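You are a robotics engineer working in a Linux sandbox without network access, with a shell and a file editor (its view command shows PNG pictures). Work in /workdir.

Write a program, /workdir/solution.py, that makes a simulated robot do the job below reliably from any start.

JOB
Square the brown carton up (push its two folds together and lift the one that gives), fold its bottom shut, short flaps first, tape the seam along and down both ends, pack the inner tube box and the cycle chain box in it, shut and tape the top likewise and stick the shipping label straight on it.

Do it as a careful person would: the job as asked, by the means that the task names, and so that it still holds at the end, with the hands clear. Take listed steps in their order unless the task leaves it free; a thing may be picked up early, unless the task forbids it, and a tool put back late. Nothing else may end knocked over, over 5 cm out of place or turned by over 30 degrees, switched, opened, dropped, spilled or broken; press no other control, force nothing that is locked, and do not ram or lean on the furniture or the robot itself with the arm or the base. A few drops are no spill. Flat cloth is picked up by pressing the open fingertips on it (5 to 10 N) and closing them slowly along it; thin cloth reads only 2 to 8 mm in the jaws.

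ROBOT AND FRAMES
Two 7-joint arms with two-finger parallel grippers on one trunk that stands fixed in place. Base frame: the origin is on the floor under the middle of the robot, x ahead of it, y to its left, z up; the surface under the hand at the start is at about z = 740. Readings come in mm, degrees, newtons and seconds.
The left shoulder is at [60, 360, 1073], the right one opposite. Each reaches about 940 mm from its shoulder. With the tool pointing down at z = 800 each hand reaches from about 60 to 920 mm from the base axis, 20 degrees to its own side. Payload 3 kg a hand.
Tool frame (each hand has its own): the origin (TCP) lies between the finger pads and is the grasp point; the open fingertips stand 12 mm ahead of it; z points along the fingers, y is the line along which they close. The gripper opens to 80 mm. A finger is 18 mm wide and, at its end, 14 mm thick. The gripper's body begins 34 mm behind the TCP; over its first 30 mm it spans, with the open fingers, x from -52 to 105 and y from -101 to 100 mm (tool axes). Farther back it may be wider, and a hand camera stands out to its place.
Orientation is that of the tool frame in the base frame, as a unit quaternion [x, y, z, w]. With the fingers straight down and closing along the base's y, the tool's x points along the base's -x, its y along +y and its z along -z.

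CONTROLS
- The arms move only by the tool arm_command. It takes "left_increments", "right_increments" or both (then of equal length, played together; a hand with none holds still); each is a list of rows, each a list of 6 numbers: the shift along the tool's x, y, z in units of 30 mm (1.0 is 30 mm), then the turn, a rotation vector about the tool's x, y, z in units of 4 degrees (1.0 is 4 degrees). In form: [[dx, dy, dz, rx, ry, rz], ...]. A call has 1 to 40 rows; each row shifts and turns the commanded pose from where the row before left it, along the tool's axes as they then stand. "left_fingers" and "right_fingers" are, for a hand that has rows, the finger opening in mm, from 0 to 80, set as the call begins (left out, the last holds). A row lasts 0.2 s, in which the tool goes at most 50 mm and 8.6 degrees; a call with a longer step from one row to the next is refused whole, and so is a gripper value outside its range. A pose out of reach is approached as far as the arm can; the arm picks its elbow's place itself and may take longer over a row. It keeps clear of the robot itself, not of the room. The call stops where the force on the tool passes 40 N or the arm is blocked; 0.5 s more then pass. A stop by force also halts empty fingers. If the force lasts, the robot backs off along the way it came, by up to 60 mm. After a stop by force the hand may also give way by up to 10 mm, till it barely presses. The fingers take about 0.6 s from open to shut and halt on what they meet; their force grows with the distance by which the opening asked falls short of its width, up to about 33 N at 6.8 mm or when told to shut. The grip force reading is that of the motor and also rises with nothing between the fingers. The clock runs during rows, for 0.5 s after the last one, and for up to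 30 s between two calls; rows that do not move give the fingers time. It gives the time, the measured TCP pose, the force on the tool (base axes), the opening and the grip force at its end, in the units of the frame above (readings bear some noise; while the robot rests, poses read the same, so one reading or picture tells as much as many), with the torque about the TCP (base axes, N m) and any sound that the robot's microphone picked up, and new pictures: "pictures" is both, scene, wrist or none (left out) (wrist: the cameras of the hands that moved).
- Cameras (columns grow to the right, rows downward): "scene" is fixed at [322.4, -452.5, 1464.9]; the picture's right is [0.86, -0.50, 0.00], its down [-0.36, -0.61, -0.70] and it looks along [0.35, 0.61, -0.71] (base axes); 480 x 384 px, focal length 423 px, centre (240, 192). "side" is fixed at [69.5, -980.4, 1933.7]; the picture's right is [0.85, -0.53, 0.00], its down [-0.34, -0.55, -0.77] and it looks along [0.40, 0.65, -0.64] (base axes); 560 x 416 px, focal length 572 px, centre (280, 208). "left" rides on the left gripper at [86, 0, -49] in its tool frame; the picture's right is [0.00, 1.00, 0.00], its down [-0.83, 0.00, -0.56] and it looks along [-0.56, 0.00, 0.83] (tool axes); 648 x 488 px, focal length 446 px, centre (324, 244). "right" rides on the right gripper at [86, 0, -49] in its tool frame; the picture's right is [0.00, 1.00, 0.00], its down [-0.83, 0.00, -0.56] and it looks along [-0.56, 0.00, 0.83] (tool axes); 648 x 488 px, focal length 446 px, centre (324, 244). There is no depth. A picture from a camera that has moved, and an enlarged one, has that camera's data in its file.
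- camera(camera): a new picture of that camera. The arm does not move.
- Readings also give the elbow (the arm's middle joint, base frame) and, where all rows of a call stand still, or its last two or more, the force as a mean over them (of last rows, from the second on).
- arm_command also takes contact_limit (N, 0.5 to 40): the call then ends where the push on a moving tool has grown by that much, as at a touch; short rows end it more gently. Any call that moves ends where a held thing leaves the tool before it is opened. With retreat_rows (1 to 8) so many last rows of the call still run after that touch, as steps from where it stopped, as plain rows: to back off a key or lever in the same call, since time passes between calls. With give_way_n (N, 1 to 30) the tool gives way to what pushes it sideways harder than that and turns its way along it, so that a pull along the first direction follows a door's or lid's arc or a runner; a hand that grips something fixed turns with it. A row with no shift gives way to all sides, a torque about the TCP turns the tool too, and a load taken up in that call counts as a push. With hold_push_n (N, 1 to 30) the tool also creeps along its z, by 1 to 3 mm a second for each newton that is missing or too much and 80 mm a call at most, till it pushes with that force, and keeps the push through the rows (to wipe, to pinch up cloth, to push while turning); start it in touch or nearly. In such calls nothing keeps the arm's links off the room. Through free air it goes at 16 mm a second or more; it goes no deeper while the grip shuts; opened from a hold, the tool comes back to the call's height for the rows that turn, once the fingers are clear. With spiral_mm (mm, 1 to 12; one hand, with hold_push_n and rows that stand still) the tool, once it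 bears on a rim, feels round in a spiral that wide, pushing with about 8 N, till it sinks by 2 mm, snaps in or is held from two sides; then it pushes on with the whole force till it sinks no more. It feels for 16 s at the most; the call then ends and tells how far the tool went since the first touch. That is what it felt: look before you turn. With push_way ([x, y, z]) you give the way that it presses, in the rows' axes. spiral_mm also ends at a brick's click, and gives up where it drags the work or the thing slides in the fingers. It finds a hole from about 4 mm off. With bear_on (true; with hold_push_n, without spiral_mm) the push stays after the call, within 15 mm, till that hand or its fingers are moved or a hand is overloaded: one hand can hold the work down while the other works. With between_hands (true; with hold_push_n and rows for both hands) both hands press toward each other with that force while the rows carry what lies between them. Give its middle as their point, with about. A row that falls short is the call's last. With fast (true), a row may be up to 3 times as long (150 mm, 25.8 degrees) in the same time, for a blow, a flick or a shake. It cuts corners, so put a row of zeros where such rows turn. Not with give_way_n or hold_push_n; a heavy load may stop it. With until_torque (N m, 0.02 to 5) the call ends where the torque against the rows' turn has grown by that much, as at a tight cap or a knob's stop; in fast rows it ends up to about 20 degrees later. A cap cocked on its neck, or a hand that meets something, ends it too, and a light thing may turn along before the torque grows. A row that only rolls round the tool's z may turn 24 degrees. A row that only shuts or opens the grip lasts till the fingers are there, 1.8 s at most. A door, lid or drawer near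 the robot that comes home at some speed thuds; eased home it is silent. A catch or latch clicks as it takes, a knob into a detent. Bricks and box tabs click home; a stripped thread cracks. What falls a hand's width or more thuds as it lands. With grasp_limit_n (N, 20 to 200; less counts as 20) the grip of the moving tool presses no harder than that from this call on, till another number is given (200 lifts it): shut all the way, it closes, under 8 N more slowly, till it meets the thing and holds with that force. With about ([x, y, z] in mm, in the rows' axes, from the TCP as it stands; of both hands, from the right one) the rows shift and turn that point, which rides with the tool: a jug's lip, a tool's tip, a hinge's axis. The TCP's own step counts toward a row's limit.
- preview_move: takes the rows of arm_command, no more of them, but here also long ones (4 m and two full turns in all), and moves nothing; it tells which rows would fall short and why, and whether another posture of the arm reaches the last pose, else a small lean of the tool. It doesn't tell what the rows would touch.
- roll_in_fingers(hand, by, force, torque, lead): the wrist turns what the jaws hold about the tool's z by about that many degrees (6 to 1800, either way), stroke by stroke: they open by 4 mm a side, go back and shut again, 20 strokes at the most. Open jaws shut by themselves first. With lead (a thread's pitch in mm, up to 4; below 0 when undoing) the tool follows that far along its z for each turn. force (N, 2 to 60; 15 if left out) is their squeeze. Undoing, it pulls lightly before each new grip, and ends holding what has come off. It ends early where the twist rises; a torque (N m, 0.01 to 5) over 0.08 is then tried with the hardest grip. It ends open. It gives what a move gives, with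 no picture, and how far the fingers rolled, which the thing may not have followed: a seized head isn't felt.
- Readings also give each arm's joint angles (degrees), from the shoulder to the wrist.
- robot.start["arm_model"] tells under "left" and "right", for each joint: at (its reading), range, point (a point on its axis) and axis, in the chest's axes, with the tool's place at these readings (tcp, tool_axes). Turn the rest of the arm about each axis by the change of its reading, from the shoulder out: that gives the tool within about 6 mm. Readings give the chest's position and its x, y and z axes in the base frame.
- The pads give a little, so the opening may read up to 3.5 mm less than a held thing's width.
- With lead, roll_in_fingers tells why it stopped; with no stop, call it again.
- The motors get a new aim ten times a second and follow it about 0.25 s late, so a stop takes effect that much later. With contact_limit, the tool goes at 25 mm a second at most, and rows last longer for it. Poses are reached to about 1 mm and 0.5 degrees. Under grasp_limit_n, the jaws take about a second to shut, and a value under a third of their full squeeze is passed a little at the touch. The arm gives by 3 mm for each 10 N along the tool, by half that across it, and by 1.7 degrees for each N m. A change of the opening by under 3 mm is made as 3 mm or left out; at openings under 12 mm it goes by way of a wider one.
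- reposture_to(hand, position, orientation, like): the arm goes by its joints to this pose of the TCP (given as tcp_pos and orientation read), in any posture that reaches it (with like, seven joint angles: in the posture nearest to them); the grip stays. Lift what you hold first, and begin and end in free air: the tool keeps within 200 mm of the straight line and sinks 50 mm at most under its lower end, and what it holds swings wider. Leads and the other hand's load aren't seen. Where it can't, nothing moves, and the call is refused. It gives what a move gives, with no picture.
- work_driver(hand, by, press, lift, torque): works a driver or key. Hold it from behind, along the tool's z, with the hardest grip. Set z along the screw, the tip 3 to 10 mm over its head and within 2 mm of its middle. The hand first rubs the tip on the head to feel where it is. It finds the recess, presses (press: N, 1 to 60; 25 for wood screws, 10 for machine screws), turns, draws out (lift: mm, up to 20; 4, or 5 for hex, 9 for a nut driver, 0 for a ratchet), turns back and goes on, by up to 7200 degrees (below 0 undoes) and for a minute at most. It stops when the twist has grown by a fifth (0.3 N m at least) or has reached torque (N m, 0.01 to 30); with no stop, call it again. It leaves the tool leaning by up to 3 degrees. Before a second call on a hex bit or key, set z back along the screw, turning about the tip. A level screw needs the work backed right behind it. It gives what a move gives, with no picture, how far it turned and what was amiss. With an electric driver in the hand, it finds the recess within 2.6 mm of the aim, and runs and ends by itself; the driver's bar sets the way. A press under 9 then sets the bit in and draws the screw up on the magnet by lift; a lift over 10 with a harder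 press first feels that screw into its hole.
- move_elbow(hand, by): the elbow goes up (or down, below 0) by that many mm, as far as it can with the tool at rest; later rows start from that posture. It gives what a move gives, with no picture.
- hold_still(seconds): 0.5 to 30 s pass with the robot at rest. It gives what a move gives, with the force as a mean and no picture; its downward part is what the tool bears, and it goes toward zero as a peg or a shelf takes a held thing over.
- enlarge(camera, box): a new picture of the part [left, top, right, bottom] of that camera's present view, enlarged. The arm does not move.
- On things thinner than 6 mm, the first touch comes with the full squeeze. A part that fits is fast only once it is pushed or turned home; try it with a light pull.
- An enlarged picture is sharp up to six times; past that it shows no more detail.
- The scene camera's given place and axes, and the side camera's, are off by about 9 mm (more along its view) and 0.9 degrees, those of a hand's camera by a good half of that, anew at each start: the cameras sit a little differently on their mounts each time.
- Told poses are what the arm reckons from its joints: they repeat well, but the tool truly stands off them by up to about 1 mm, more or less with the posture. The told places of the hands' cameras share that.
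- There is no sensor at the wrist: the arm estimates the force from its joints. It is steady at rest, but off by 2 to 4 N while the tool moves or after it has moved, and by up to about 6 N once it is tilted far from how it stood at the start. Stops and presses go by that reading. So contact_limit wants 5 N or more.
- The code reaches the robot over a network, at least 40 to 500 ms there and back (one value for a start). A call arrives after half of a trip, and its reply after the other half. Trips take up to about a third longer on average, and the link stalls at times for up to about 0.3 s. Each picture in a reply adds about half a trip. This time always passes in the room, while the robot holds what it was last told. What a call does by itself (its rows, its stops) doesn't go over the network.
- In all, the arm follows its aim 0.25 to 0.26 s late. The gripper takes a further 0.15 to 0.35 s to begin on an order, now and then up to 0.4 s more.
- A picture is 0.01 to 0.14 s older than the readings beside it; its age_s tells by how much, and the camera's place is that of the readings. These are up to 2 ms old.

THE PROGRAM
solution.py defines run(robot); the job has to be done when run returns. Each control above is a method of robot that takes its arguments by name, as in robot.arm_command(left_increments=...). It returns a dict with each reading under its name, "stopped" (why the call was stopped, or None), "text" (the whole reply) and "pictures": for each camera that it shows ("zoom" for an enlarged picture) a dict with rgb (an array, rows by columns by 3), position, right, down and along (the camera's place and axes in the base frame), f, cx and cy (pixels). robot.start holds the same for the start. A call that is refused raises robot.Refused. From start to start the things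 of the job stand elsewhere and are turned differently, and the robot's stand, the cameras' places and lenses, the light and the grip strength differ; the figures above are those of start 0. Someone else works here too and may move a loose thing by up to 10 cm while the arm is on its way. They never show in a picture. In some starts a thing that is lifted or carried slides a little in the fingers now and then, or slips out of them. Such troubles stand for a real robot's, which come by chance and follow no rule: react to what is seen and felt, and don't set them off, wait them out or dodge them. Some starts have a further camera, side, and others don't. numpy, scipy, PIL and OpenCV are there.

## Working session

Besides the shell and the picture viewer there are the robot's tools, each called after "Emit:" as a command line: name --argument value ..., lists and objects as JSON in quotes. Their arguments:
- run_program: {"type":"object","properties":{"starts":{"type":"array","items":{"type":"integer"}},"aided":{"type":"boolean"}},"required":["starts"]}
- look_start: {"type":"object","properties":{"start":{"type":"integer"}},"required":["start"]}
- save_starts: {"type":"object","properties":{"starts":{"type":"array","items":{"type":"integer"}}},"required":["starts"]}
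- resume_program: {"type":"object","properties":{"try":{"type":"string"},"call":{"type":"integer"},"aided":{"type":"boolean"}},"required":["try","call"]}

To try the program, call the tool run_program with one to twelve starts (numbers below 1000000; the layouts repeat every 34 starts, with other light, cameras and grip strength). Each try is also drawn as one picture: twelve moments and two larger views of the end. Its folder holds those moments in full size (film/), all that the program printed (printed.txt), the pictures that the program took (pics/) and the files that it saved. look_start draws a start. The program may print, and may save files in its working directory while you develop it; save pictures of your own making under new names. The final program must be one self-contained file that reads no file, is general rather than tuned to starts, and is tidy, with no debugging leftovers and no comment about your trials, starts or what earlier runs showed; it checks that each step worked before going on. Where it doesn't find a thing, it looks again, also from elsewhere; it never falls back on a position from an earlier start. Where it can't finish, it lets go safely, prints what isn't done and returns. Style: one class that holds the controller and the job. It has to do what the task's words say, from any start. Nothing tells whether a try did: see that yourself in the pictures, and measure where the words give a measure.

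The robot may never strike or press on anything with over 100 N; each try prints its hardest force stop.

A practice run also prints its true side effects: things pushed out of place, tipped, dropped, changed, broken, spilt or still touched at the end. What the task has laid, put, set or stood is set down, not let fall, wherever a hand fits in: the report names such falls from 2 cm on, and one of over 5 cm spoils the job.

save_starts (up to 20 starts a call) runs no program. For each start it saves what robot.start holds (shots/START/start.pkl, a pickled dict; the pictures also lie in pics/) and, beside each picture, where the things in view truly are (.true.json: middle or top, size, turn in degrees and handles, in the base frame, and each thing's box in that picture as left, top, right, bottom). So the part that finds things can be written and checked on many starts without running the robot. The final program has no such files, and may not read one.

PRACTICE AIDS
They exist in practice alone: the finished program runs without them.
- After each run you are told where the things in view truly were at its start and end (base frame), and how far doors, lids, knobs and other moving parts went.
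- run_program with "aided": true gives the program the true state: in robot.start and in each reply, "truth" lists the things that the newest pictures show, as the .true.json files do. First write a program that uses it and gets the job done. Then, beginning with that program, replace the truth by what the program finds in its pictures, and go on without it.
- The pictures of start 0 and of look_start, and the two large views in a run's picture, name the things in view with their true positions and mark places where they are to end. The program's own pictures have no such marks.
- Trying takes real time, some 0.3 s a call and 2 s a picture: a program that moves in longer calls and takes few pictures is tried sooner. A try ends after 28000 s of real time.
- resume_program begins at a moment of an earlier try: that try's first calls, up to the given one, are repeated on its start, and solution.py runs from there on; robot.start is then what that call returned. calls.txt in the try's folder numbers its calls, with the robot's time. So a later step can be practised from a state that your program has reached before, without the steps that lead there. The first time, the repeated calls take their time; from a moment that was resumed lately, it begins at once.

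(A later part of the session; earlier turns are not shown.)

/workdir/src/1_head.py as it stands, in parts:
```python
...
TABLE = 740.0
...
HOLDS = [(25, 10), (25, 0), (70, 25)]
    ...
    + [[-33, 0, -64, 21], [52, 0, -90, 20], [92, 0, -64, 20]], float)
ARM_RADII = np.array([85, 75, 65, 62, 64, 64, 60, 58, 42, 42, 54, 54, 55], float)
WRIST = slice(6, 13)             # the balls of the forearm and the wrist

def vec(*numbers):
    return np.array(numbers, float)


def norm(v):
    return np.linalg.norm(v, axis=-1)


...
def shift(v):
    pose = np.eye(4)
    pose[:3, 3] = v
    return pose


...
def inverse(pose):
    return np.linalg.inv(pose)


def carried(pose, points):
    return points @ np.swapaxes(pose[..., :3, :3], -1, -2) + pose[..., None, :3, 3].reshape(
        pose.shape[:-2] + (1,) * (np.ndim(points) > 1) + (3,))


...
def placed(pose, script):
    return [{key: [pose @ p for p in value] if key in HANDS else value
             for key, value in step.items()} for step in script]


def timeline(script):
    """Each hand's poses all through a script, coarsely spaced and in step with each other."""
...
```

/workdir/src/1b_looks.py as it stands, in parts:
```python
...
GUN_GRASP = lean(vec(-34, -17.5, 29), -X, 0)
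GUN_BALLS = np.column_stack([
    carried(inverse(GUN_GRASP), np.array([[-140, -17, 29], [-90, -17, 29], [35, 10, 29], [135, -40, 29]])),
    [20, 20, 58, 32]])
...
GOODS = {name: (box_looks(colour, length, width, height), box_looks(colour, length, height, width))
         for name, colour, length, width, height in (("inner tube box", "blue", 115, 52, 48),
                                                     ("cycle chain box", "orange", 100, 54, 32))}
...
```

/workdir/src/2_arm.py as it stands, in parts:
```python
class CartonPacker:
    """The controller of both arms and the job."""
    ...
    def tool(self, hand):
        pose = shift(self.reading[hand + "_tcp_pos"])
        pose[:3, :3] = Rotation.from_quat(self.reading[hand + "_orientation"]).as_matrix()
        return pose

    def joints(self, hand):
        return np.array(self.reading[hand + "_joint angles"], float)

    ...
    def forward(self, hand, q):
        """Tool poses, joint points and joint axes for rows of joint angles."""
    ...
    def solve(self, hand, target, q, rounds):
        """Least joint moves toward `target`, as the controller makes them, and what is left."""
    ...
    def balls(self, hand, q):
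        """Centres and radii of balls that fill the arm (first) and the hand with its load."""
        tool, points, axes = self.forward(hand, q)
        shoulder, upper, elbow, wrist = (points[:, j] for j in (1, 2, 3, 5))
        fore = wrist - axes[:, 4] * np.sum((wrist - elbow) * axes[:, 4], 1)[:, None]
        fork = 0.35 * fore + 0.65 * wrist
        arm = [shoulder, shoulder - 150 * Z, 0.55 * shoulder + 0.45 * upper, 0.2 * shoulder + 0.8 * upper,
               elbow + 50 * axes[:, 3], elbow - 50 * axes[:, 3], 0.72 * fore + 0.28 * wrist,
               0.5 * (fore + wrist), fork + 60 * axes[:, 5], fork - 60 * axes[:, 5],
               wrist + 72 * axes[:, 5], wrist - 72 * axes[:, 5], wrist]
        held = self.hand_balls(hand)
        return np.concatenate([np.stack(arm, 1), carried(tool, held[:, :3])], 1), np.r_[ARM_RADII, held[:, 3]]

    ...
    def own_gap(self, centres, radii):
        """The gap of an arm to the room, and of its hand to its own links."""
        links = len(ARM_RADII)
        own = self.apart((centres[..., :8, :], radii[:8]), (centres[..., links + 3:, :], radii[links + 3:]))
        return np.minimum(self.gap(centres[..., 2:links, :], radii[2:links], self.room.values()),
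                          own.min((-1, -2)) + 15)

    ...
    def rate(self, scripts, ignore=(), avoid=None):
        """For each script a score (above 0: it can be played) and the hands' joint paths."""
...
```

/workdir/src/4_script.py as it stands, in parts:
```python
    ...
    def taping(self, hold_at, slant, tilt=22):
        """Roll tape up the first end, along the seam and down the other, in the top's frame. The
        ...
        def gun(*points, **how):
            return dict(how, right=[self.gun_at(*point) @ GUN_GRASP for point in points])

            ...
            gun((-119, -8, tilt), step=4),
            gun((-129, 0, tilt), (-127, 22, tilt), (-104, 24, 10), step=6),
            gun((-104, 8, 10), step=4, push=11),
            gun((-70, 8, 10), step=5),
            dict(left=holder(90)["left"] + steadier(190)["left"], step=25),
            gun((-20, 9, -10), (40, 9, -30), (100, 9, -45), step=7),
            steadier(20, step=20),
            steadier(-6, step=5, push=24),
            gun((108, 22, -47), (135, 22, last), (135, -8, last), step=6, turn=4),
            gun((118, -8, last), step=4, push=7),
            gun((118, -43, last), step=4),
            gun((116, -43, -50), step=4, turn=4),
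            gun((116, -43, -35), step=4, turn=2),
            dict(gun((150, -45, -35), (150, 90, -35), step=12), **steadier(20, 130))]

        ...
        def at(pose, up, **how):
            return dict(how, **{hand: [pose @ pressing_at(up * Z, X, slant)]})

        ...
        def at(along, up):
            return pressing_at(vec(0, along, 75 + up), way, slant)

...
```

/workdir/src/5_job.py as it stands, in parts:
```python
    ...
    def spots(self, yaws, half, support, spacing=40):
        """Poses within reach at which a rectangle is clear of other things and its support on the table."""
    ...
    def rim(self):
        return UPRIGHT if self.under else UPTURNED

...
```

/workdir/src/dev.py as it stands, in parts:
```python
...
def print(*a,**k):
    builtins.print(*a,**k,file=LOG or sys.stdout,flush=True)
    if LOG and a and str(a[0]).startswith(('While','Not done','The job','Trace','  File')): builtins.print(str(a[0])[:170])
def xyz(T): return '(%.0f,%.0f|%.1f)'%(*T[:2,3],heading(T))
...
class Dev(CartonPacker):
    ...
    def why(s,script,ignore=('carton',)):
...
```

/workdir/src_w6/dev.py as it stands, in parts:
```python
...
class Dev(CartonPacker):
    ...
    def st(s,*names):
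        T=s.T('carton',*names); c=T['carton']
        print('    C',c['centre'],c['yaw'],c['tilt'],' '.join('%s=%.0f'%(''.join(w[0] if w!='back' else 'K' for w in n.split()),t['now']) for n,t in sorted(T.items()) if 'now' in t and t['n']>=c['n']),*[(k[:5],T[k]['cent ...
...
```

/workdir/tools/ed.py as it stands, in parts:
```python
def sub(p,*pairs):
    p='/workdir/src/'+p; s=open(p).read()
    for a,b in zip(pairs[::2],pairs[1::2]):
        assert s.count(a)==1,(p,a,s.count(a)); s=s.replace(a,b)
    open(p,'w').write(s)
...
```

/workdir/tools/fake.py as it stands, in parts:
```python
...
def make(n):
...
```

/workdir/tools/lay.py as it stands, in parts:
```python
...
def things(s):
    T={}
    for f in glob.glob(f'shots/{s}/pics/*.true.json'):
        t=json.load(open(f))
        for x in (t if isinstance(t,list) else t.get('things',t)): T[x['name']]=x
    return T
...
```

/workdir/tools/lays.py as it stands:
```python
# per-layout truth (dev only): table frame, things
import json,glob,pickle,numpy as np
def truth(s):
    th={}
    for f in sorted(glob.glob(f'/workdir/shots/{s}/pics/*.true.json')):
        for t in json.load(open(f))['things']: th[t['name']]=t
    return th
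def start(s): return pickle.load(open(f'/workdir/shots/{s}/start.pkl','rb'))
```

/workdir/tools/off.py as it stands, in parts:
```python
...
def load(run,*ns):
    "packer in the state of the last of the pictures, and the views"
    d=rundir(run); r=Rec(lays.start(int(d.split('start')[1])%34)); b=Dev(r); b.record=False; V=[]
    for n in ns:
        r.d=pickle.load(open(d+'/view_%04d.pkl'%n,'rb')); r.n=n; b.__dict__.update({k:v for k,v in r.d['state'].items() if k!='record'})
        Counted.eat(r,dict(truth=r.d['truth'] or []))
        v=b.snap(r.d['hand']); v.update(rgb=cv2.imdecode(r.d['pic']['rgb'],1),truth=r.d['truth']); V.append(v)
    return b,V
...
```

View /workdir/v/b.png

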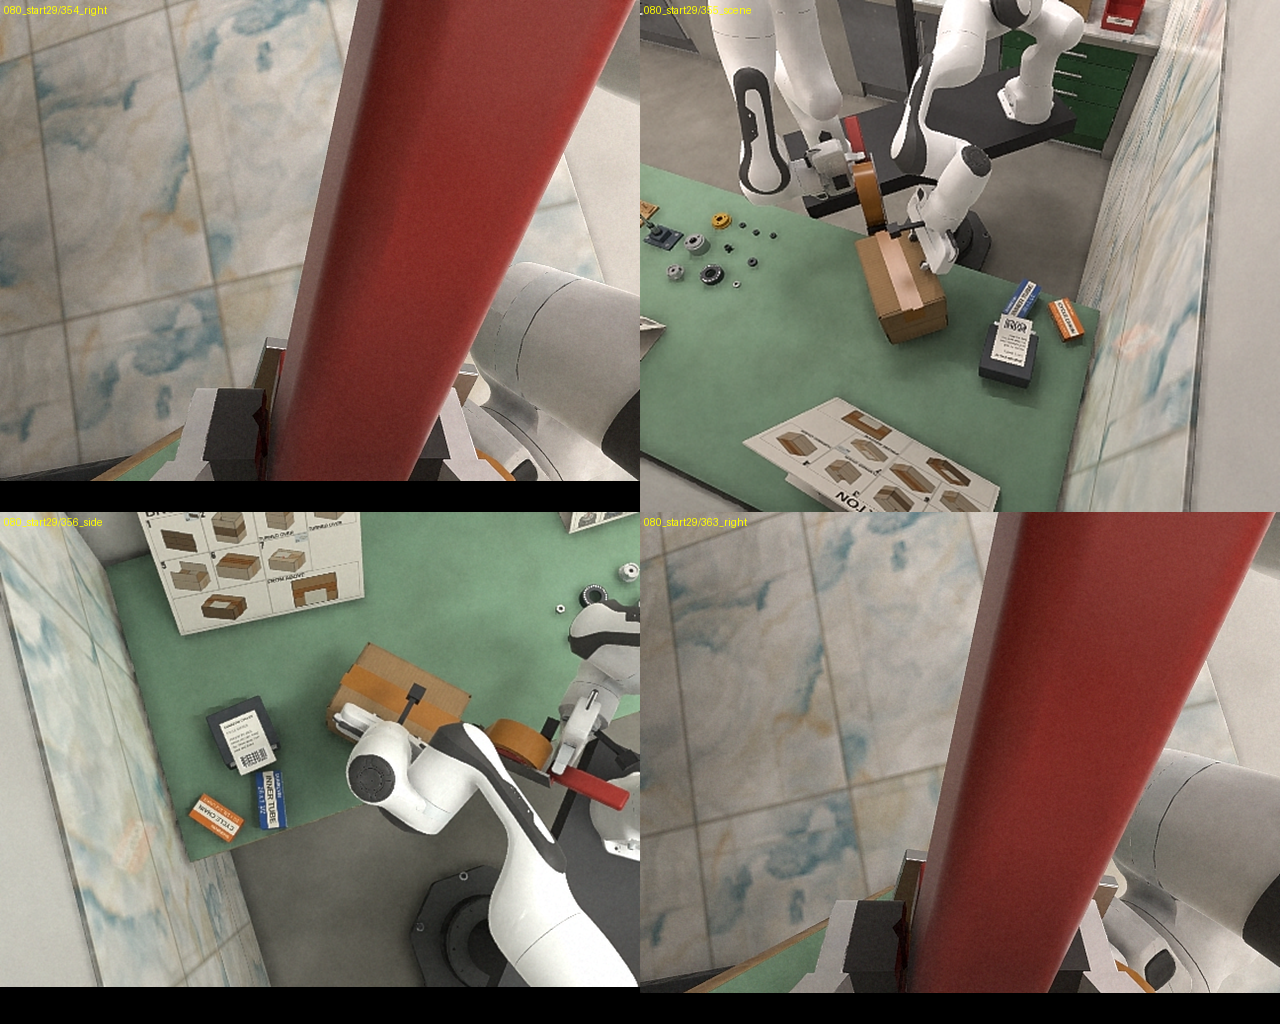

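```bash
cd /workdir && cat tools/fake.py | head -70; cat > /tmp/t1.py <<'EOF'
import glob,pickle,numpy as np
exec(''.join(open(f).read() for f in sorted(glob.glob('/workdir/src/[0-9]*.py'))))
np.set_printoptions(precision=0,suppress=True,linewidth=170)
class R: start=pickle.load(open('/workdir/shots/29/start.pkl','rb'))
b=CartonPacker(R); b.__dict__.update(pickle.load(open('/workdir/runs/079_start29/ck_242.pkl','rb'))[1])
for f in sorted(glob.glob('/workdir/runs/079_start29/view_*.pkl')):
    v=pickle.load(open(f,'rb'))
    if len(v['state']['load']['right'])==0: continue
    b.reading=v['reading']; b.__dict__.update(v['state']); b.load['right']=GUN_BALLS
    top=b.at['carton']@shift((b.rim()+6)*Z); way=timeline(placed(top,b.taping(25,10)))['right']; q=b.joints('right')[None]; o=[]
    for w in way:
        q,_=b.solve('right',w[None],q,4); tool,pts,ax=b.forward('right',q); end=carried(tool[0]@inverse(GUN_GRASP),vec(-153,-17,29)); d=end-pts[0,1]
        al=d@ax[0,1]; o.append((norm(d-np.clip(al,-72,72)*ax[0,1])-58-12,al,norm(d),q[0,0]))
    print(v['n'],np.array(min(o)))
EOF
python3 /tmp/t1.py
```

```text
# kinematics-only robot: fake.py layouts...  (runs the planning of the whole job with perfect outcomes)
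import sys,glob,os,io,contextlib
os.environ['OMP_NUM_THREADS']=os.environ['OPENBLAS_NUM_THREADS']='1'
sys.path.insert(0,'/workdir/tools')
import lays
exec(''.join(open(f).read() for f in sorted(glob.glob('/workdir/src/[0-9]*.py')))+open('/workdir/src/dev.py').read())
class FakeRobot:
    class Refused(Exception): pass
    def __init__(s,n): s.start=lays.start(n); s.now={k:v for k,v in s.start.items() if k!='pictures'}; s.now['text']=''; s.k=CartonPacker(s); s.n=0
    def set(s,h,q):
        T=s.k.forward(h,q)[0][0]; s.now=dict(s.now,**{h+'_tcp_pos':T[:3,3],h+'_orientation':Rotation.from_matrix(T[:3,:3]).as_quat(),h+'_joint angles':q[0]}); s.k.reading=s.now
    def arm_command(s,**kw):
        s.n+=1
        for h in HANDS:
            if h+'_increments' in kw:
                T=s.k.tool(h); q=s.k.joints(h)[None]
                for r in np.array(kw[h+'_increments']):
                    D=shift(r[:3]*30); D[:3,:3]=Rotation.from_rotvec(r[3:]*4,degrees=True).as_matrix(); T=T@D
                    if r.any(): q,e=s.k.solve(h,T,q,2); assert e[0]<3,'fell short'
                s.set(h,s.k.solve(h,T,q,4)[0]); s.now[h+'_opening']=max(3,kw.get(h+'_fingers',s.now[h+'_opening']))
        return s.now
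    def reposture_to(s,hand,like,**k): s.n+=1; s.set(hand,np.array([like])); return s.now
    def hold_still(s,**k): return s.now
    def camera(s,**k): return s.now
class Fake(Dev):
    def snap(s,hand): s.robot.n+=2; return hand
    def survey(s): s.look(s.bench,490,4)
    def follow_others(s,v): pass
    def in_place(s,*a): return True
    def push(s,*a): return np.eye(4)
    def save(s,t): pass
    def inspect_tape(s):
        top=s.at['carton']@shift((s.rim()+6)*Z); s.tape_laid=False; s.taped=True
        for end in (top,top@spin(Z,180)):
            try: s.look(carried(end,-90*Y),340,1,(-5,-18),heading(end)+np.arange(55,126,14))
            except RuntimeError: s.log+=' [noend]'
    def see_twist(s,h): s.log+='' if len(s.look(carried(s.tool(h)@inverse(s.label_grip),60*Z),380,1))>1 else ' [notwist]'
    def press_label(s): CartonPacker.press_label(s)
    def holds(s,h): return s.asked[h]==0 and (s.inplay or s.load[h] is GUN_BALLS)
    inplay=False
    def play(s,sc):
        s.inplay=True; Dev.play(s,sc); s.inplay=False; pass
    def find(s,name,views,near,*a):
        s.mark(name,near); s.log+='' if len(views)>1 or a[0]==70 else ' [1view]'; return True
    def search(s,v,m,near,*a): return near@shift(37*Y*(a[0]==70)),1
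    def seen_inside(s,name): return s.packed==name and CartonPacker.seen_inside(s,name)
    packed=None
    def work(s,what,thing,*a):
        r=CartonPacker.work(s,what,thing,*a)
        if what[:4]=='pack': s.packed=thing
        if what[:4]=='drag': s.log+=' DRAG'
        return r
    def fit(s,v,m,c,pose): return pose,(),1
    def find_carton(s,views,*a):
        P=s.at['carton']
        if s.attitude=='standing' and abs(wrap(heading(P)-40))>90: P=P@spin(Z,180)
        s.expect(P); s.log+='' if len(views)>1 else ' [1view]'
        if s.tab(P) not in s.log[-70:]: s.log+=' '+s.tab(P)
        return 1
    def next_step(s): return CartonPacker.next_step(s)
    def tab(s,P): return '(%.0f,%.0f|%.0f)'%(*(inverse(s.table)@P)[:2,3],heading(P))
    def prepare(s,what,*a,**k):
        f=io.StringIO()
        try:
            with contextlib.redirect_stdout(f): i=Dev.prepare(s,what,*a,**k)
        except RuntimeError:
            if what[:5] in('hold ','carry'): s.log+=' no-'+what[:5]; raise
            s.log+=f.getvalue().strip(); raise KeyboardInterrupt
        sc=float(f.getvalue().split('score')[-1].split()[0])
        if sc<LOW: s.log+=' %s:%.0f'%(what[:4].strip(),sc)
291 [ 13. 123. 139. -88.]
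407 [  3. 132. 139. -76.]
524 [  2. 134. 139. -75.]
648 [ 15. 120. 139. -92.]
964 [  28.  102.  138. -102.]
```

```bash
cd /workdir && sed -n 70,120p tools/fake.py; cat tools/ed.py; nproc; python3 - <<'EOF'
import sys; sys.path.insert(0,'/workdir/tools')
from ed import *
sub('1_head.py','''ARM_RADII = np.array([85, 75, 65, 62, 64, 64, 60, 58, 42, 42, 54, 54, 55], float)
WRIST = slice(6, 13)             # the balls of the forearm and the wrist''','''ARM_RADII = np.array([90, 90, 75, 65, 62, 64, 64, 60, 58, 42, 42, 54, 54, 55], float)
WRIST = slice(7, 14)             # the balls of the forearm and the wrist''')
sub('2_arm.py','''        arm = [shoulder, shoulder - 150 * Z, 0.55 * shoulder + 0.45 * upper, 0.2 * shoulder + 0.8 * upper,
''','''        arm = [shoulder + 70 * axes[:, 1], shoulder - 70 * axes[:, 1], shoulder - 150 * Z,
               0.55 * shoulder + 0.45 * upper, 0.2 * shoulder + 0.8 * upper,
''','(centres[..., :8, :], radii[:8])','(centres[..., :9, :], radii[:9])','centres[..., 2:links, :], radii[2:links]','centres[..., 3:links, :], radii[3:links]')
sub('4_script.py','gun((108, 22, -47), (135, 22, last), (135, -8, last), step=6, turn=4)','gun((108, 22, -47), (135, 22, -50), (135, -8, -54), (132, -8, last), step=6, turn=4)')
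EOF
sed -i 's/L=16;/L=17;/' src/dev.py
```

```text
        if sc<LOW: s.log+=' %s:%.0f'%(what[:4].strip(),sc)
        return i
LOW=int(os.environ.get('LOW',99))
BASE={1:(-425,-525),3:(-425,-575),6:(-425,-525),8:(-375,-525),18:(-425,-525),23:(-425,-525),32:(-475,-525)}
def make(n):
    T=lays.truth(n); b=Fake(FakeRobot(n)); b.log=''
    if 'red tape gun' in T: g=T['red tape gun']; F=place(*g['centre'][:2],g['yaw']-5)@shift(vec(-227,758,0))
    else: F=place(*-vec(*BASE[n]),0)
    b.table=F; big=lambda lo,hi:block(F,lo,hi)
    b.room['left']=big((-3e3,8,0),(3e3,99,3e3))[[4]]; b.room['back']=big((708,0,0),(999,1,1))[[3]]; b.edge=-big((13,0,0),(99,1,1))[3]
    L=F@shift(vec(457,-440,0))@spin(Z,-2)
    b.room['leaflet']=np.vstack([block(L@spin(Y,35),(-3,-280,0),(300,280,325))[[1,3,4]],[[0,0,1,1010]]])
    for k in ('inner tube box','cycle chain box','label','tape gun'):
        t=T.get(TRUE.get(k,k)) or dict(centre=carried(F,vec(227,-758,29)),yaw=heading(F)+5); b.mark(k,place(*t['centre'][:2],t['yaw']))
    c=T['brown carton inside']; b.expect(place(*c['top'][:2],c['yaw'])@shift(vec(75,40,0))); b.bench=b.at['carton'][:3,3]
    return b
def one(n):
    b=make(n); t=time.process_time(); f=io.StringIO()
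    try:
        with contextlib.redirect_stdout(f): b.run()
    except KeyboardInterrupt: pass
    except Exception as e: b.log+=' !! '+''.join(traceback.format_exc().splitlines(True)[-5:])
    return '%d #%d %.0fs%s %s'%(n,b.robot.n,time.process_time()-t,b.log,f.getvalue().strip().replace('The job is done.','OK'))
if __name__=='__main__':
    from multiprocessing import Pool
    for r in Pool(2).imap(one,[int(a) for a in sys.argv[1:]] or range(34)): builtins.print(r,flush=True)
def sub(p,*pairs):
    p='/workdir/src/'+p; s=open(p).read()
    for a,b in zip(pairs[::2],pairs[1::2]):
        assert s.count(a)==1,(p,a,s.count(a)); s=s.replace(a,b)
    open(p,'w').write(s)
def cut(p,a,b,new=''):
    p='/workdir/src/'+p; s=open(p).read(); i=s.index(a); j=s.index(b,i) if b else len(s); open(p,'w').write(s[:i]+new+s[j:])
2
```

```bash
cd /workdir && LOW=6 timeout 570 python3 tools/fake.py 29 14 12 24 27 3 9 17
```

```text
29 #592 81s (75,-496|-136) squa:5 (74,-574|-136) (168,-399|15) (168,-399|70) tape:3 [noend] (165,-459|90) (168,-513|0) (161,-484|85) tape:0 no-hold  OK
14 #608 78s (109,-461|-125) (123,-538|-125) (160,-427|15) (161,-484|85) tape:3 (166,-459|90) (159,-484|0) pack:4 DRAG tape:0 take:5 (161,-484|85) no-hold  OK
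12 #616 97s (75,-478|-147) (90,-478|-136) (88,-557|-136) (160,-371|15) (159,-371|70) [noend] (164,-430|90) (169,-512|0) (161,-484|85) tape:0 no-hold  OK
24 #461 79s (90,-481|-136) squa:2 (88,-559|-136) (169,-413|0) fold:3 (169,-470|85) tape:0 (166,-360|90) pack:1 (161,-441|85) Not done: taping the top and what follows it (it failed again and again).
27 #561 75s (109,-464|-127) squa:1 (120,-542|-127) stan:5 (159,-385|0) fold:4 (161,-385|85) tape:3 (165,-454|70) (159,-441|0) tape:3 no-hold  OK
3 #536 99s (79,-499|-88) squa:5 (82,-578|-88) (99,-595|0) (145,-515|85) [noend] (142,-435|90) (127,-555|-15) (225,-475|70) tape:4 [noend] take:4 hold:2 OK
9 #531 96s (211,-475|-136) (154,-530|-136) (115,-475|0) (195,-515|85) [noend] (142,-435|90) (115,-515|0) pack:1 (195,-475|85) hold:5 OK
17 #581 108s (261,-425|-112) (232,-498|-112) (245,-505|-15) (245,-465|85) [noend] (198,-453|110) (165,-465|-0) DRAG (159,-545|115) take:5 carr:5 hold:4 OK
```

```bash
cd /workdir && for r in 070 071 072; do echo == $r; cut -c1-150 runs/${r}_start14/log.txt | tail -42 | head -40; done | head -110; grep -n "def main" -A22 runs/072_start14/solution.py | cut -c1-220
```

```text
== 070
    while self.next_step():
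          ~~~~~~~~~~~~~~^^
  File "solution.py", line 1864, in next_step
    s.told=s.robot.n; s.save(s.robot.n); print('== %s #%d t%.0f cpu%.0f'%(r[0],s.robot.n,s.reading['clock'],time.process_time()))
                      ~~~~~~^^^^^^^^^^^
  File "solution.py", line 1787, in save
    pickle.dump((s.robot.n,s.state(),s.robot.truth),open('ck_%s.pkl'%tag,'wb'))
    ~~~~~~~~~~~^^^^^^^^^^^^^^^^^^^^^^^^^^^^^^^^^^^^^^^^^^^^^^^^^^^^^^^^^^^^^^^^
AttributeError: Can't get local object 'main.<locals>.tg'

 #164 L [ 456  -92 1168] F[-1  0 -1] o44 R [ 667 -458 1223] F[-1 -1  0] o44
taken
== 071
        roller [   1.2 -103.2    9.9] Fc [-3.5  4.2  0.7] T [-1.04, 0.1, -0.2]
   r[ 0 -1  0] #209 L [ 511 -311  923] F[ 0 -1 18] o69 R [ 754 -315 1086] F[-5 -2  1] o22
        roller [   0.8 -103.     7.2] Fc [-2.4  4.9  0.8] T [-0.98, 0.08, -0.26]
   r[ 1 -1  0] #211 L [ 511 -311  923] F[ 0 -1 18] o69 R [ 754 -314 1083] F[-3  0  2] o22
        roller [   1.1 -102.6    4.1] Fc [-0.6  3.2  2.1] T [-0.98, 0.06, -0.15]
   r[ 0  0 -1] #213 L [ 511 -311  923] F[ 0 -1 18] o69 R [ 754 -316 1084] F[-5 -2  2] o22
        roller [   0.4 -102.9    4.3] Fc [-1.9  5.1  2. ] T [-0.76, 0.07, -0.35]
[r 3>4 +7mm]   r[ 0  0 -1] #215 L [ 511 -311  923] F[ 2 -1 18] o69 R [ 720 -314 1083] F[-4  0  2] o22
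        roller [  0.8 -68.1   4.2] Fc [-0.   4.3  2.3] T [-0.68, 0.26, -0.38]
   l[ 0  1 -1] #217 L [ 575  -81 1109] F[-1  0  0] o70 R [ 721 -314 1084] F[-6 -4  6] o22
   r[ 0  0 -2] #219 L [ 576  -81 1109] F[-1  0 -2] o70 R [ 384 -306 1064] F[-1 -3  5] o22
        roller [ 2.8 97.9  6.9] Fc [-2.7  1.   4.6] T [-0.18, -0.56, 0.15]
   l[-2 -2 -3] #221 L [ 574 -248  941] F[4 3 3] o70 R [ 383 -307 1064] F[-10  -7  10] o22
   l[ -4  -2 -12] #222 L [ 575 -248  924] F[ 3  6 18] o69 R [ 382 -307 1065] F[-11  -6   9] o22
   l[ -4  -2 -16] #223 L [ 575 -248  924] F[ 2  6 22] o69 R [ 382 -307 1065] F[-11  -6   9] o22
   l[ -4  -1 -18] #224 L [ 575 -249  924] F[ 1  7 26] o69 R [ 382 -307 1065] F[-11  -6  10] o22
[l 14>23 +6mm]   r[ 1 -1 -1] #225 L [ 575 -250  924] F[ 2  3 27] o69 R [ 331 -304 1030] F[-5 -2  1] o22
        roller [  0.9 136.3 -16. ] Fc [-2.6  4.8  1.3] T [-1.02, 0.22, -0.26]
   r[ 2  0 -1] #227 L [ 575 -250  924] F[ 3  2 26] o69 R [ 349 -306 1030] F[-8 -3 -1] o22
        roller [  1.2 119.3 -17.1] Fc [-3.1  7.6 -0.7] T [-0.8, 0.54, -0.21]
   r[ 2 -1 -1] #229 L [ 575 -250  924] F[ 3  1 26] o69 R [ 350 -305 1029] F[-8 -1  0] o22
        roller [  1.8 118.5 -17.6] Fc [-1.3  8.2  0.2] T [-0.9, 0.62, -0.21]
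   r[ 2  0 -1] #231 L [ 575 -250  924] F[ 2  2 26] o69 R [ 352 -305 1029] F[-8 -4  0] o22
        roller [  1.7 116.6 -17.7] Fc [-3.7  8.1 -0.3] T [-0.79, 0.58, -0.15]
   r[ 2 -1 -1] #233 L [ 575 -250  924] F[ 2  2 26] o69 R [ 352 -305 1030] F[-9 -2  0] o22
        roller [  2.1 115.8 -17.3] Fc [-2.5  9.1 -0.2] T [-0.81, 0.62, -0.2]
[r 3>4 +4mm]   r[ 1 -1 -1] #235 L [ 575 -250  924] F[ 2  2 26] o69 R [ 353 -305  994] F[-8  0  1] o22
        roller [  1.8 114.9 -52.6] Fc [0.2 8.1 1.3] T [-0.96, 0.46, -0.15]
   r[ 3 -1 -2] #237 L [ 575 -250  924] F[ 3  2 26] o69 R [ 396 -306 1024] F[-12  -1   6] o24
        roller [  2.4 117.6 -51.6] Fc [-1.5 11.7  6.5] T [-0.77, 0.55, -0.12]
   l[0 1 0]r[0 0 0] #239 L [ 574 -140 1041] F[ 0 -1 -2] o70 R [ 365 -306 1158] F[-4 -1 -2] o22
        roller [ -0.  146.8  83.2] Fc [-1.   4.1 -1.9] T [-0.63, 0.2, -0.29]
  put the tape gun back: 0/1 score 18 #241    r[ 0  0 -1] #242 L [ 574 -140 1041] F[ 0 -1 -1] o70 R [ 400 -546  790] F[-2 -3 -4] o22
        roller [-376.5   62.4 -118.2] Fc [-3.2  2.1 -4.4] T [0.05, -0.27, 0.17]
   r[ 0  0 -3] #244 L [ 574 -140 1041] F[ 0 -1 -1] o70 R [ 400 -546  772] F[-2 -3  6] o22
        roller [-376.2   62.1 -136.3] Fc [-2.6  1.8  5.5] T [0.08, -0.33, 0.19]
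    #246 L [ 574 -140 1041] F[ 0 -1 -1] o70 R [ 400 -546  772] F[-2 -1  0] o50
   r[ 0 -1  0] #247 L [ 574 -140 1041] F[ 0 -1 -1] o70 R [ 399 -545  889] F[-1 -1 -3] o50
        roller [-375.8   62.7  -19.8] Fc [-1.3  0.8 -2.6] T [0.15, -0.18, 0.12]
{120/130}
== 072
<tape  [2.86 0.88] -0.1>  take the tape gun: 0/1 score 18 #176 {106/129}  tape: 0/1 score 11 #188 [l 18>18 +0mm]-140 -42 10 at [-137.8  -41.1] F [3.9 
-132 -42 10 at [-130.   -41.3] F [3.  0.7] Tz 0.02 o 22.1 22.9
-124 -42 10 at [-125.  -42.] F [ 2.5 -1.6] Tz -0.46 o 22.1 22.7
(rip1)-120 -42 10 at [-122.4  -42.4] F [-0.7  0.2] Tz -0.67 o 22.2 23.2
-116 -42 10 at [-118.6  -41.7] F [ 0.1 -1.2] Tz -0.69 o 22.5 23.2
-112 -42 10 at [-115.9  -42. ] F [-1.6  0.2] Tz -0.69 o 22.8 23.3
-108 -42 10 at [-111.3  -42.5] F [-1.6  0.4] Tz -0.69 o 23.2 23.3
-104 -42 10 at [-106.9  -42.2] F [ 0.1 -0.1] Tz -0.70 o 23.8 23.0
(rip1)-104 -30 10 at [-106.7  -30.5] F [ 0.8 -1.1] Tz -0.66 o 23.8 22.9
-104 -18 10 at [-106.5  -18.1] F [ 0.8 -2.9] Tz -0.51 o 23.8 23.2
(rip1)-104 -8 10 at [-106.    -8.9] F [ 1.4 -2.4] Tz -0.54 o 23.8 23.4
-127 0 10 at [-125.6    0.8] F [5.2 0.9] Tz -0.03 o 22.1 23.2
-125 22 10 at [-123.    22.9] F [ 4.8 -1.6] Tz 0.06 o 22.1 22.8
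-104 26 10 at [-102.1   26.4] F [2.4 0.6] Tz 0.06 o 22.1 22.8
-104 18 10 at [-101.4   19.3] F [3.8 1.4] Tz 0.08 o 22.1 23.0
-104 12 10 at [-102.1   12.3] F [ 4.1 -0.8] Tz -0.01 o 22.1 23.2
(rip1)-104 8 10 at [-100.    12.4] F [3.4 7.3] Tz 0.31 o 22.1 23.0
-104 4 10 at [-100.    10.9] F [ 3.4 12.3] Tz 0.53 o 22.2 22.4
-104 0 10 at [-99.5   5.9] F [ 4.9 12. ] Tz 0.58 o 23.2 23.3
(rip1)-104 -3 10 at [-98.7   2.9] F [1.9 9.6] Tz 0.57 o 23.8 22.8
(rip1)-70 -3 10 at [-64.7   2.6] F [2.1 9.1] Tz 0.71 o 23.8 22.9
(rip2)-20 -1 -10 at [-18.    5.1] F [ 2.2 17.9] Tz 0.32 o 26.1 23.0
(rip2)40 -1 -30 at [38.3  2.9] F [2.9 6. ] Tz -0.34 o 22.1 22.5
(rip2)100 -1 -45 at [98.7  3.2] F [2.6 7.6] Tz -0.52 o 22.1 23.3
[l 20>20 +0mm]108 20 -47 at [109.9  20.9] F [ 3.7 -2.9] Tz 0.13 o 22.1 23.2
138 18 -52 at [140.1  19.7] F [2.7 0.5] Tz 0.14 o 22.1 22.8
138 -14 -52 at [139.8 -13.2] F [ 3.7 -0.2] Tz 0.18 o 22.1 23.0
130 -14 -52 at [131.9 -12.7] F [ 6.1 -1.1] Tz 0.16 o 22.1 23.2
122 -14 -52 at [123.1 -13.1] F [ 5.7 -0.4] Tz 0.20 o 22.1 23.2
118 -14 -52 at [119.5 -13. ] F [ 4.  -0.2] Tz 0.18 o 22.1 22.5
114 -14 -52 at [117.4 -14.4] F [7.9 1.3] Tz 0.58 o 22.2 23.3
110 -14 -52 at [113.9 -14.3] F [ 9.8 -1.5] Tz 0.46 o 22.5 22.7
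106 -14 -52 at [110.1 -15.2] F [9.4 0.4] Tz 0.55 o 22.9 22.9
102 -14 -52 at [106.4 -15.2] F [9.5 0.6] Tz 0.62 o 23.4 22.8
102 -26 -52 at [105.9 -27.2] F [6.9 1.1] Tz 0.56 o 23.4 22.5
102 -38 -52 at [105.5 -38.2] F [7.8 1.6] Tz 0.59 o 23.6 22.7
102 -49 -52 at [105.3 -50.5] F [7.  1.3] Tz 0.58 o 23.6 23.1
(snap1)102 -49 -46 at [105.  -49.6] F [ 7.2 -0.3] Tz 0.41 o 23.7 23.1
102 -49 -40 at [105.2 -49.4] F [ 7.3 -2.3] Tz 0.39 o 24.0 23.1
102 -49 -35 at [106.5 -49. ] F [12.8  4.4] Tz 0.51 o 24.1 23.3
1884:def main(b):
1885-    np.set_printoptions(precision=2)
1886-    b.take_gun(); top=b.at['carton']@shift((b.rim()+6)*Z); tilt=10
1887-    sc=placed(top,b.taping(70,25,tilt)); b.prepare('tape',[sc],0,('carton',)); b.play(sc[:3]); b.save('wall')
1888-    def go(a,u,t,step=4):
1889-        b.move(step=step,turn=4,right=[top@b.gun_at(a,u,t)@GUN_GRASP]); T=b.tool('right')
1890-        r=carried(inverse(top)@T@inverse(GUN_GRASP),ROLLER)
1891-        print('%d %d %d'%(a,u,t),'at',np.round(r[1:],1),'F',np.round((top[:3,:3].T@b.force('right'))[1:],1),'Tz %.2f'%(T[:3,2]@b.reading['right_ft_torque']),'o',b.opening('right'),b.reading['right_finger_force'])
1892-    for a in (-140,-132,-124,-120,-116,-112,-108,-104): go(a,-42,tilt)
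1893-    for u in (-30,-18,-8): go(-104,u,tilt)
1894-    go(-127,0,tilt); go(-125,22,tilt); go(-104,26,10)
1895-    for u in (18,12,8,4,0,-3): go(-104,u,10)
1896-    go(-70,-3,10); b.play(sc[8:9])
1897-    for a,t in ((-20,-10),(40,-30),(100,-45)): go(a,-1,t,7)
1898-    b.play(sc[10:12]); go(108,20,-47); go(138,18,-52); go(138,-14,-52)
1899-    for a in (130,122,118,114,110,106,102): go(a,-14,-52)
1900-    for u in (-26,-38,-49): go(102,u,-52)
1901-    for t in (-46,-40,-35): go(102,-49,t)
1902-    go(150,-49,-35); go(150,90,-35); b.robot.camera(camera='left'); b.robot.camera(camera='scene')
```

```bash
cd /workdir && cat > /tmp/t2.py <<'EOF'
import sys; sys.argv=['x']
exec(open('/workdir/tools/fake.py').read().split("if __name__")[0])
b=make(24); b.under=90; b.load['right']=GUN_BALLS; b.bench=carried(b.table,vec(130,-500,0))*vec(1,1,0)+TABLE*Z
b.things.pop('carton'); b.things.pop('tape gun')
for yaw in (40,55,70,85,100,115,130):
    sp=b.spots((yaw,),(90,125),(85,120)); up=shift((b.rim()+6)*Z)
    r=np.array([x for x,_ in b.rate([[st for st in placed(s@up,b.taping(*HOLDS[0])) if 'left' not in st] for s in sp],('carton',))])
    l=np.array([x for x,_ in b.rate([[{k:v for k,v in st.items() if k!='right'} for st in placed(s@up,b.taping(*HOLDS[1])) if 'left' in st] for s in sp],('carton',))])
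    o=np.argsort(-np.minimum(r,l))[:3]; builtins.print(yaw,len(sp),[(xyz(sp[i]),round(r[i]),round(l[i])) for i in o],'best r',r.max().round(),xyz(sp[r.argmax()]))
    b.why(placed(sp[o[0]]@up,b.taping(*HOLDS[1])))
EOF
python3 /tmp/t2.py
```

```text
40 11 [('(450,-420|40.0)', -99, -99), ('(470,-400|40.0)', -99, -99), ('(490,-380|40.0)', -99, -99)] best r -99.0 (450,-420|40.0)
    left: | no posture
    right: table 23@7 | arm -3783 q4 0@27/52 own 107@27 miss 339
55 11 [('(454,-424|55.0)', -99, -99), ('(474,-404|55.0)', -99, -99), ('(494,-384|55.0)', -99, -99)] best r 0.0 (610,-300|55.0)
    left: | no posture
    right: table 23@7 | arm -5294 q4 0@29/52 own -79@35 miss 478
70 5 [('(503,-393|70.0)', -99, -99), ('(530,-380|70.0)', -99, -99), ('(543,-353|70.0)', -99, -99)] best r -99.0 (503,-393|70.0)
    left: | no posture
    right: table 23@7 | arm -290 q4 0@38/52 own -19@38 miss 24
85 4 [('(504,-394|85.0)', -13, -99), ('(530,-380|85.0)', 0, -99), ('(544,-354|85.0)', 0, -99)] best r 0.0 (530,-380|85.0)
    left: | no posture
    right: table 23@7 leaflet 21@7 | arm -13 q4 9@41/52 own -26@41 miss 0
100 4 [('(498,-388|100.0)', 8, -99), ('(530,-380|100.0)', -3, -99), ('(538,-348|100.0)', -3, -99)] best r 8.0 (498,-388|100.0)
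    left: | no posture
    right: table 23@7 label 19@7 | arm 13 q4 24@40/51 own 30@40 miss 0
115 10 [('(426,-436|115.0)', 10, -99), ('(450,-420|115.0)', 10, -99), ('(466,-396|115.0)', 10, -99)] best r 10.0 (426,-436|115.0)
    left: | no posture
    right: table 23@7 | arm 18 q4 41@38/52 own 84@51 miss 0
130 16 [('(370,-460|130.0)', 10, -99), ('(388,-438|130.0)', 10, -99), ('(410,-420|130.0)', 10, -99)] best r 10.0 (370,-460|130.0)
    left: | no posture
    right: table 23@7 | arm 19 q6 41@51/52 own 85@26 miss 0
```

```bash
cd /workdir && cat > /tmp/t2.py <<'EOF'
import sys; sys.argv=['x']
exec(open('/workdir/tools/fake.py').read().split("if __name__")[0])
for n,under in ((24,90),(29,0)):
  b=make(n); b.under=under; b.load['right']=GUN_BALLS
  b.things.pop('carton'); b.things.pop('tape gun')
  if under: [b.things.pop(g) for g in GOODS]
  for yaw in (70,85,100,115,130,145):
    sp=b.spots((yaw,),(90,125),(85,120)); up=shift((b.rim()+6)*Z)
    if not len(sp): continue
    r=np.array([x for x,_ in b.rate([[st for st in placed(s@up,b.taping(*HOLDS[0])) if 'left' not in st] for s in sp],('carton',))])
    l=np.array([[x for x,_ in b.rate([[{k:v for k,v in st.items() if k!='right'} for st in placed(s@up,b.taping(*h)) if 'left' in st] for s in sp],('carton',))] for h in HOLDS])
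    a=np.array([[x for x,_ in b.rate([placed(s@up,b.taping(*h)) for s in sp],('carton',))] for h in HOLDS])
    o=np.argsort(-a.max(0))[:2]; builtins.print(n,yaw,len(sp),[(xyz(sp[i]),round(r[i]),l[:,i].round().tolist(),a[:,i].round().tolist()) for i in o])
    if yaw in(100,115): b.why(placed(sp[o[0]]@up,b.taping(*HOLDS[a[:,o[0]].argmax()])))
EOF
python3 /tmp/t2.py
```

```text
24 70 5 [('(503,-393|70.0)', -99, [-99.0, -99.0, 8.0], [-99.0, -99.0, -99.0]), ('(530,-380|70.0)', -99, [-99.0, -99.0, 15.0], [-99.0, -99.0, -99.0])]
24 85 6 [('(530,-380|85.0)', 0, [-99.0, -99.0, 4.0], [-99.0, -99.0, 0.0]), ('(584,-314|85.0)', -3, [-99.0, -99.0, 20.0], [-99.0, -99.0, -2.0])]
24 100 7 [('(538,-348|100.0)', -3, [-99.0, -99.0, -7.0], [-99.0, -99.0, -37.0]), ('(498,-388|100.0)', 8, [-99.0, -99.0, -99.0], [-99.0, -99.0, -99.0])]
    left: | arm -6 q4 -6@0/53 own 174@37 miss 0
    right: table 23@7 label -5@7 | arm 10 q4 12@4/53 own 28@42 miss 0
    pair -81 (np.int64(1), np.int64(14), np.int64(5))
24 115 13 [('(426,-436|115.0)', 10, [-99.0, -99.0, -99.0], [-99.0, -99.0, -99.0]), ('(450,-420|115.0)', 10, [-99.0, -99.0, -99.0], [-99.0, -99.0, -99.0])]
    left: | no posture
    right: table 23@7 | arm 17 q7 36@4/52 own 76@51 miss 0
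24 130 21 [('(410,-420|130.0)', 10, [-99.0, -99.0, -99.0], [-99.0, -99.0, -99.0]), ('(428,-398|130.0)', 10, [-99.0, -99.0, -99.0], [-99.0, -99.0, -99.0])]
24 145 21 [('(414,-424|145.0)', 10, [-99.0, -99.0, -99.0], [-99.0, -99.0, -99.0]), ('(434,-404|145.0)', 10, [-99.0, -99.0, -99.0], [-99.0, -99.0, -99.0])]
29 70 8 [('(650,-260|70.0)', 4, [-99.0, -99.0, 19.0], [-99.0, -99.0, 3.0]), ('(503,-393|70.0)', -99, [-99.0, -99.0, 6.0], [-99.0, -99.0, -99.0])]
29 85 7 [('(585,-315|85.0)', 3, [-99.0, -99.0, 18.0], [-99.0, -99.0, 4.0]), ('(530,-380|85.0)', 4, [-99.0, -99.0, 0.0], [-99.0, -99.0, -0.0])]
29 100 7 [('(499,-389|100.0)', 18, [-99.0, -99.0, -99.0], [-99.0, -99.0, -99.0]), ('(530,-380|100.0)', 18, [-99.0, -99.0, -99.0], [-99.0, -99.0, -99.0])]
    left: | no posture
    right: | arm 18 q4 22@41/52 own 41@40 miss 0
29 115 15 [('(426,-436|115.0)', 19, [-99.0, -99.0, -99.0], [-99.0, -99.0, -99.0]), ('(450,-420|115.0)', 19, [-99.0, -99.0, -99.0], [-99.0, -99.0, -99.0])]
    left: | no posture
    right: | arm 17 q7 30@4/52 own 57@51 miss 0
29 130 20 [('(410,-420|130.0)', 19, [-99.0, -99.0, -99.0], [-99.0, -99.0, -99.0]), ('(428,-398|130.0)', 19, [-99.0, -99.0, -99.0], [-99.0, -99.0, -99.0])]
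29 145 20 [('(415,-425|145.0)', 19, [-99.0, -99.0, -99.0], [-99.0, -99.0, -99.0]), ('(435,-405|145.0)', 19, [-99.0, -99.0, -99.0], [-99.0, -99.0, -99.0])]
```

```bash
cd /workdir && cat > /tmp/t2.py <<'EOF'
import sys; sys.argv=['x']
exec(open('/workdir/tools/fake.py').read().split("if __name__")[0])
def job(a):
  n,under=a
  b=make(n); b.under=under; b.load['right']=GUN_BALLS; t=time.time()
  b.things.pop('carton'); b.things.pop('tape gun')
  if under: [b.things.pop(g) for g in GOODS]
  sp=b.spots((70,78,85,92,100),(90,125),(85,120),22); up=shift((b.rim()+6)*Z)
  r=np.array([x for x,_ in b.rate([[st for st in placed(s@up,b.taping(*HOLDS[0])) if 'left' not in st] for s in sp],('carton',))])
  sp,r=sp[r>0],r[r>0]
  H=[(70,25),(70,35),(90,40)]
  a=np.array([[x for x,_ in b.rate([placed(s@up,b.taping(*h)) for s in sp],('carton',))] for h in H])
  return '%d %d n=%d %.0fs '%(n,under,len(sp),time.time()-t)+' | '.join(' '.join('%s r%.0f a%.0f'%(xyz(sp[i]),r[i],x[i]) for i in np.argsort(-x)[:2]) for x in a)
from multiprocessing import Pool
for r in Pool(2).imap(job,[(n,u) for n in (24,29,14,12,27) for u in (0,90)]): builtins.print(r)
EOF
python3 /tmp/t2.py
```

```text
24 0 n=31 3s (558,-346|92.0) r10 a2 (542,-352|92.0) r9 a2 | (580,-324|85.0) r3 a2 (564,-330|92.0) r9 a2 | (580,-324|85.0) r3 a2 (602,-324|78.0) r1 a1
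24 90 n=10 2s (558,-346|78.0) r2 a2 (536,-368|78.0) r2 a2 | (558,-346|78.0) r2 a2 (536,-368|78.0) r2 a2 | (558,-346|78.0) r2 a2 (536,-368|78.0) r2 a2
29 0 n=43 5s (589,-311|85.0) r4 a4 (646,-258|70.0) r2 a2 | (589,-311|85.0) r4 a4 (646,-258|70.0) r2 a2 | (589,-311|85.0) r4 a4 (646,-258|70.0) r2 a2
29 90 n=46 5s (589,-311|85.0) r8 a6 (646,-258|70.0) r6 a6 | (567,-333|85.0) r7 a6 (646,-258|70.0) r6 a6 | (589,-311|85.0) r8 a7 (567,-333|85.0) r7 a7
14 0 n=45 5s (588,-310|85.0) r3 a4 (653,-243|70.0) r3 a3 | (588,-310|85.0) r3 a4 (653,-243|70.0) r3 a3 | (588,-310|85.0) r3 a4 (653,-243|70.0) r3 a3
14 90 n=48 5s (646,-258|70.0) r7 a7 (653,-243|70.0) r7 a7 | (646,-258|70.0) r7 a8 (653,-243|70.0) r7 a7 | (588,-310|85.0) r8 a8 (653,-243|70.0) r7 a7
12 0 n=45 5s (588,-310|85.0) r4 a4 (653,-243|70.0) r3 a3 | (588,-310|85.0) r4 a4 (653,-243|70.0) r3 a3 | (588,-310|85.0) r4 a4 (653,-243|70.0) r3 a3
12 90 n=48 5s (588,-310|85.0) r8 a7 (646,-258|70.0) r6 a6 | (646,-258|70.0) r6 a6 (624,-280|78.0) r6 a6 | (588,-310|85.0) r8 a8 (566,-332|85.0) r7 a6
27 0 n=38 4s (588,-310|85.0) r3 a4 (558,-346|92.0) r10 a2 | (588,-310|85.0) r3 a4 (564,-330|92.0) r9 a2 | (588,-310|85.0) r3 a4 (580,-324|85.0) r4 a2
27 90 n=37 4s (602,-324|78.0) r5 a5 (580,-346|78.0) r4 a4 | (566,-332|85.0) r7 a6 (602,-324|78.0) r5 a5 | (566,-332|85.0) r7 a7 (558,-346|85.0) r8 a6
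```

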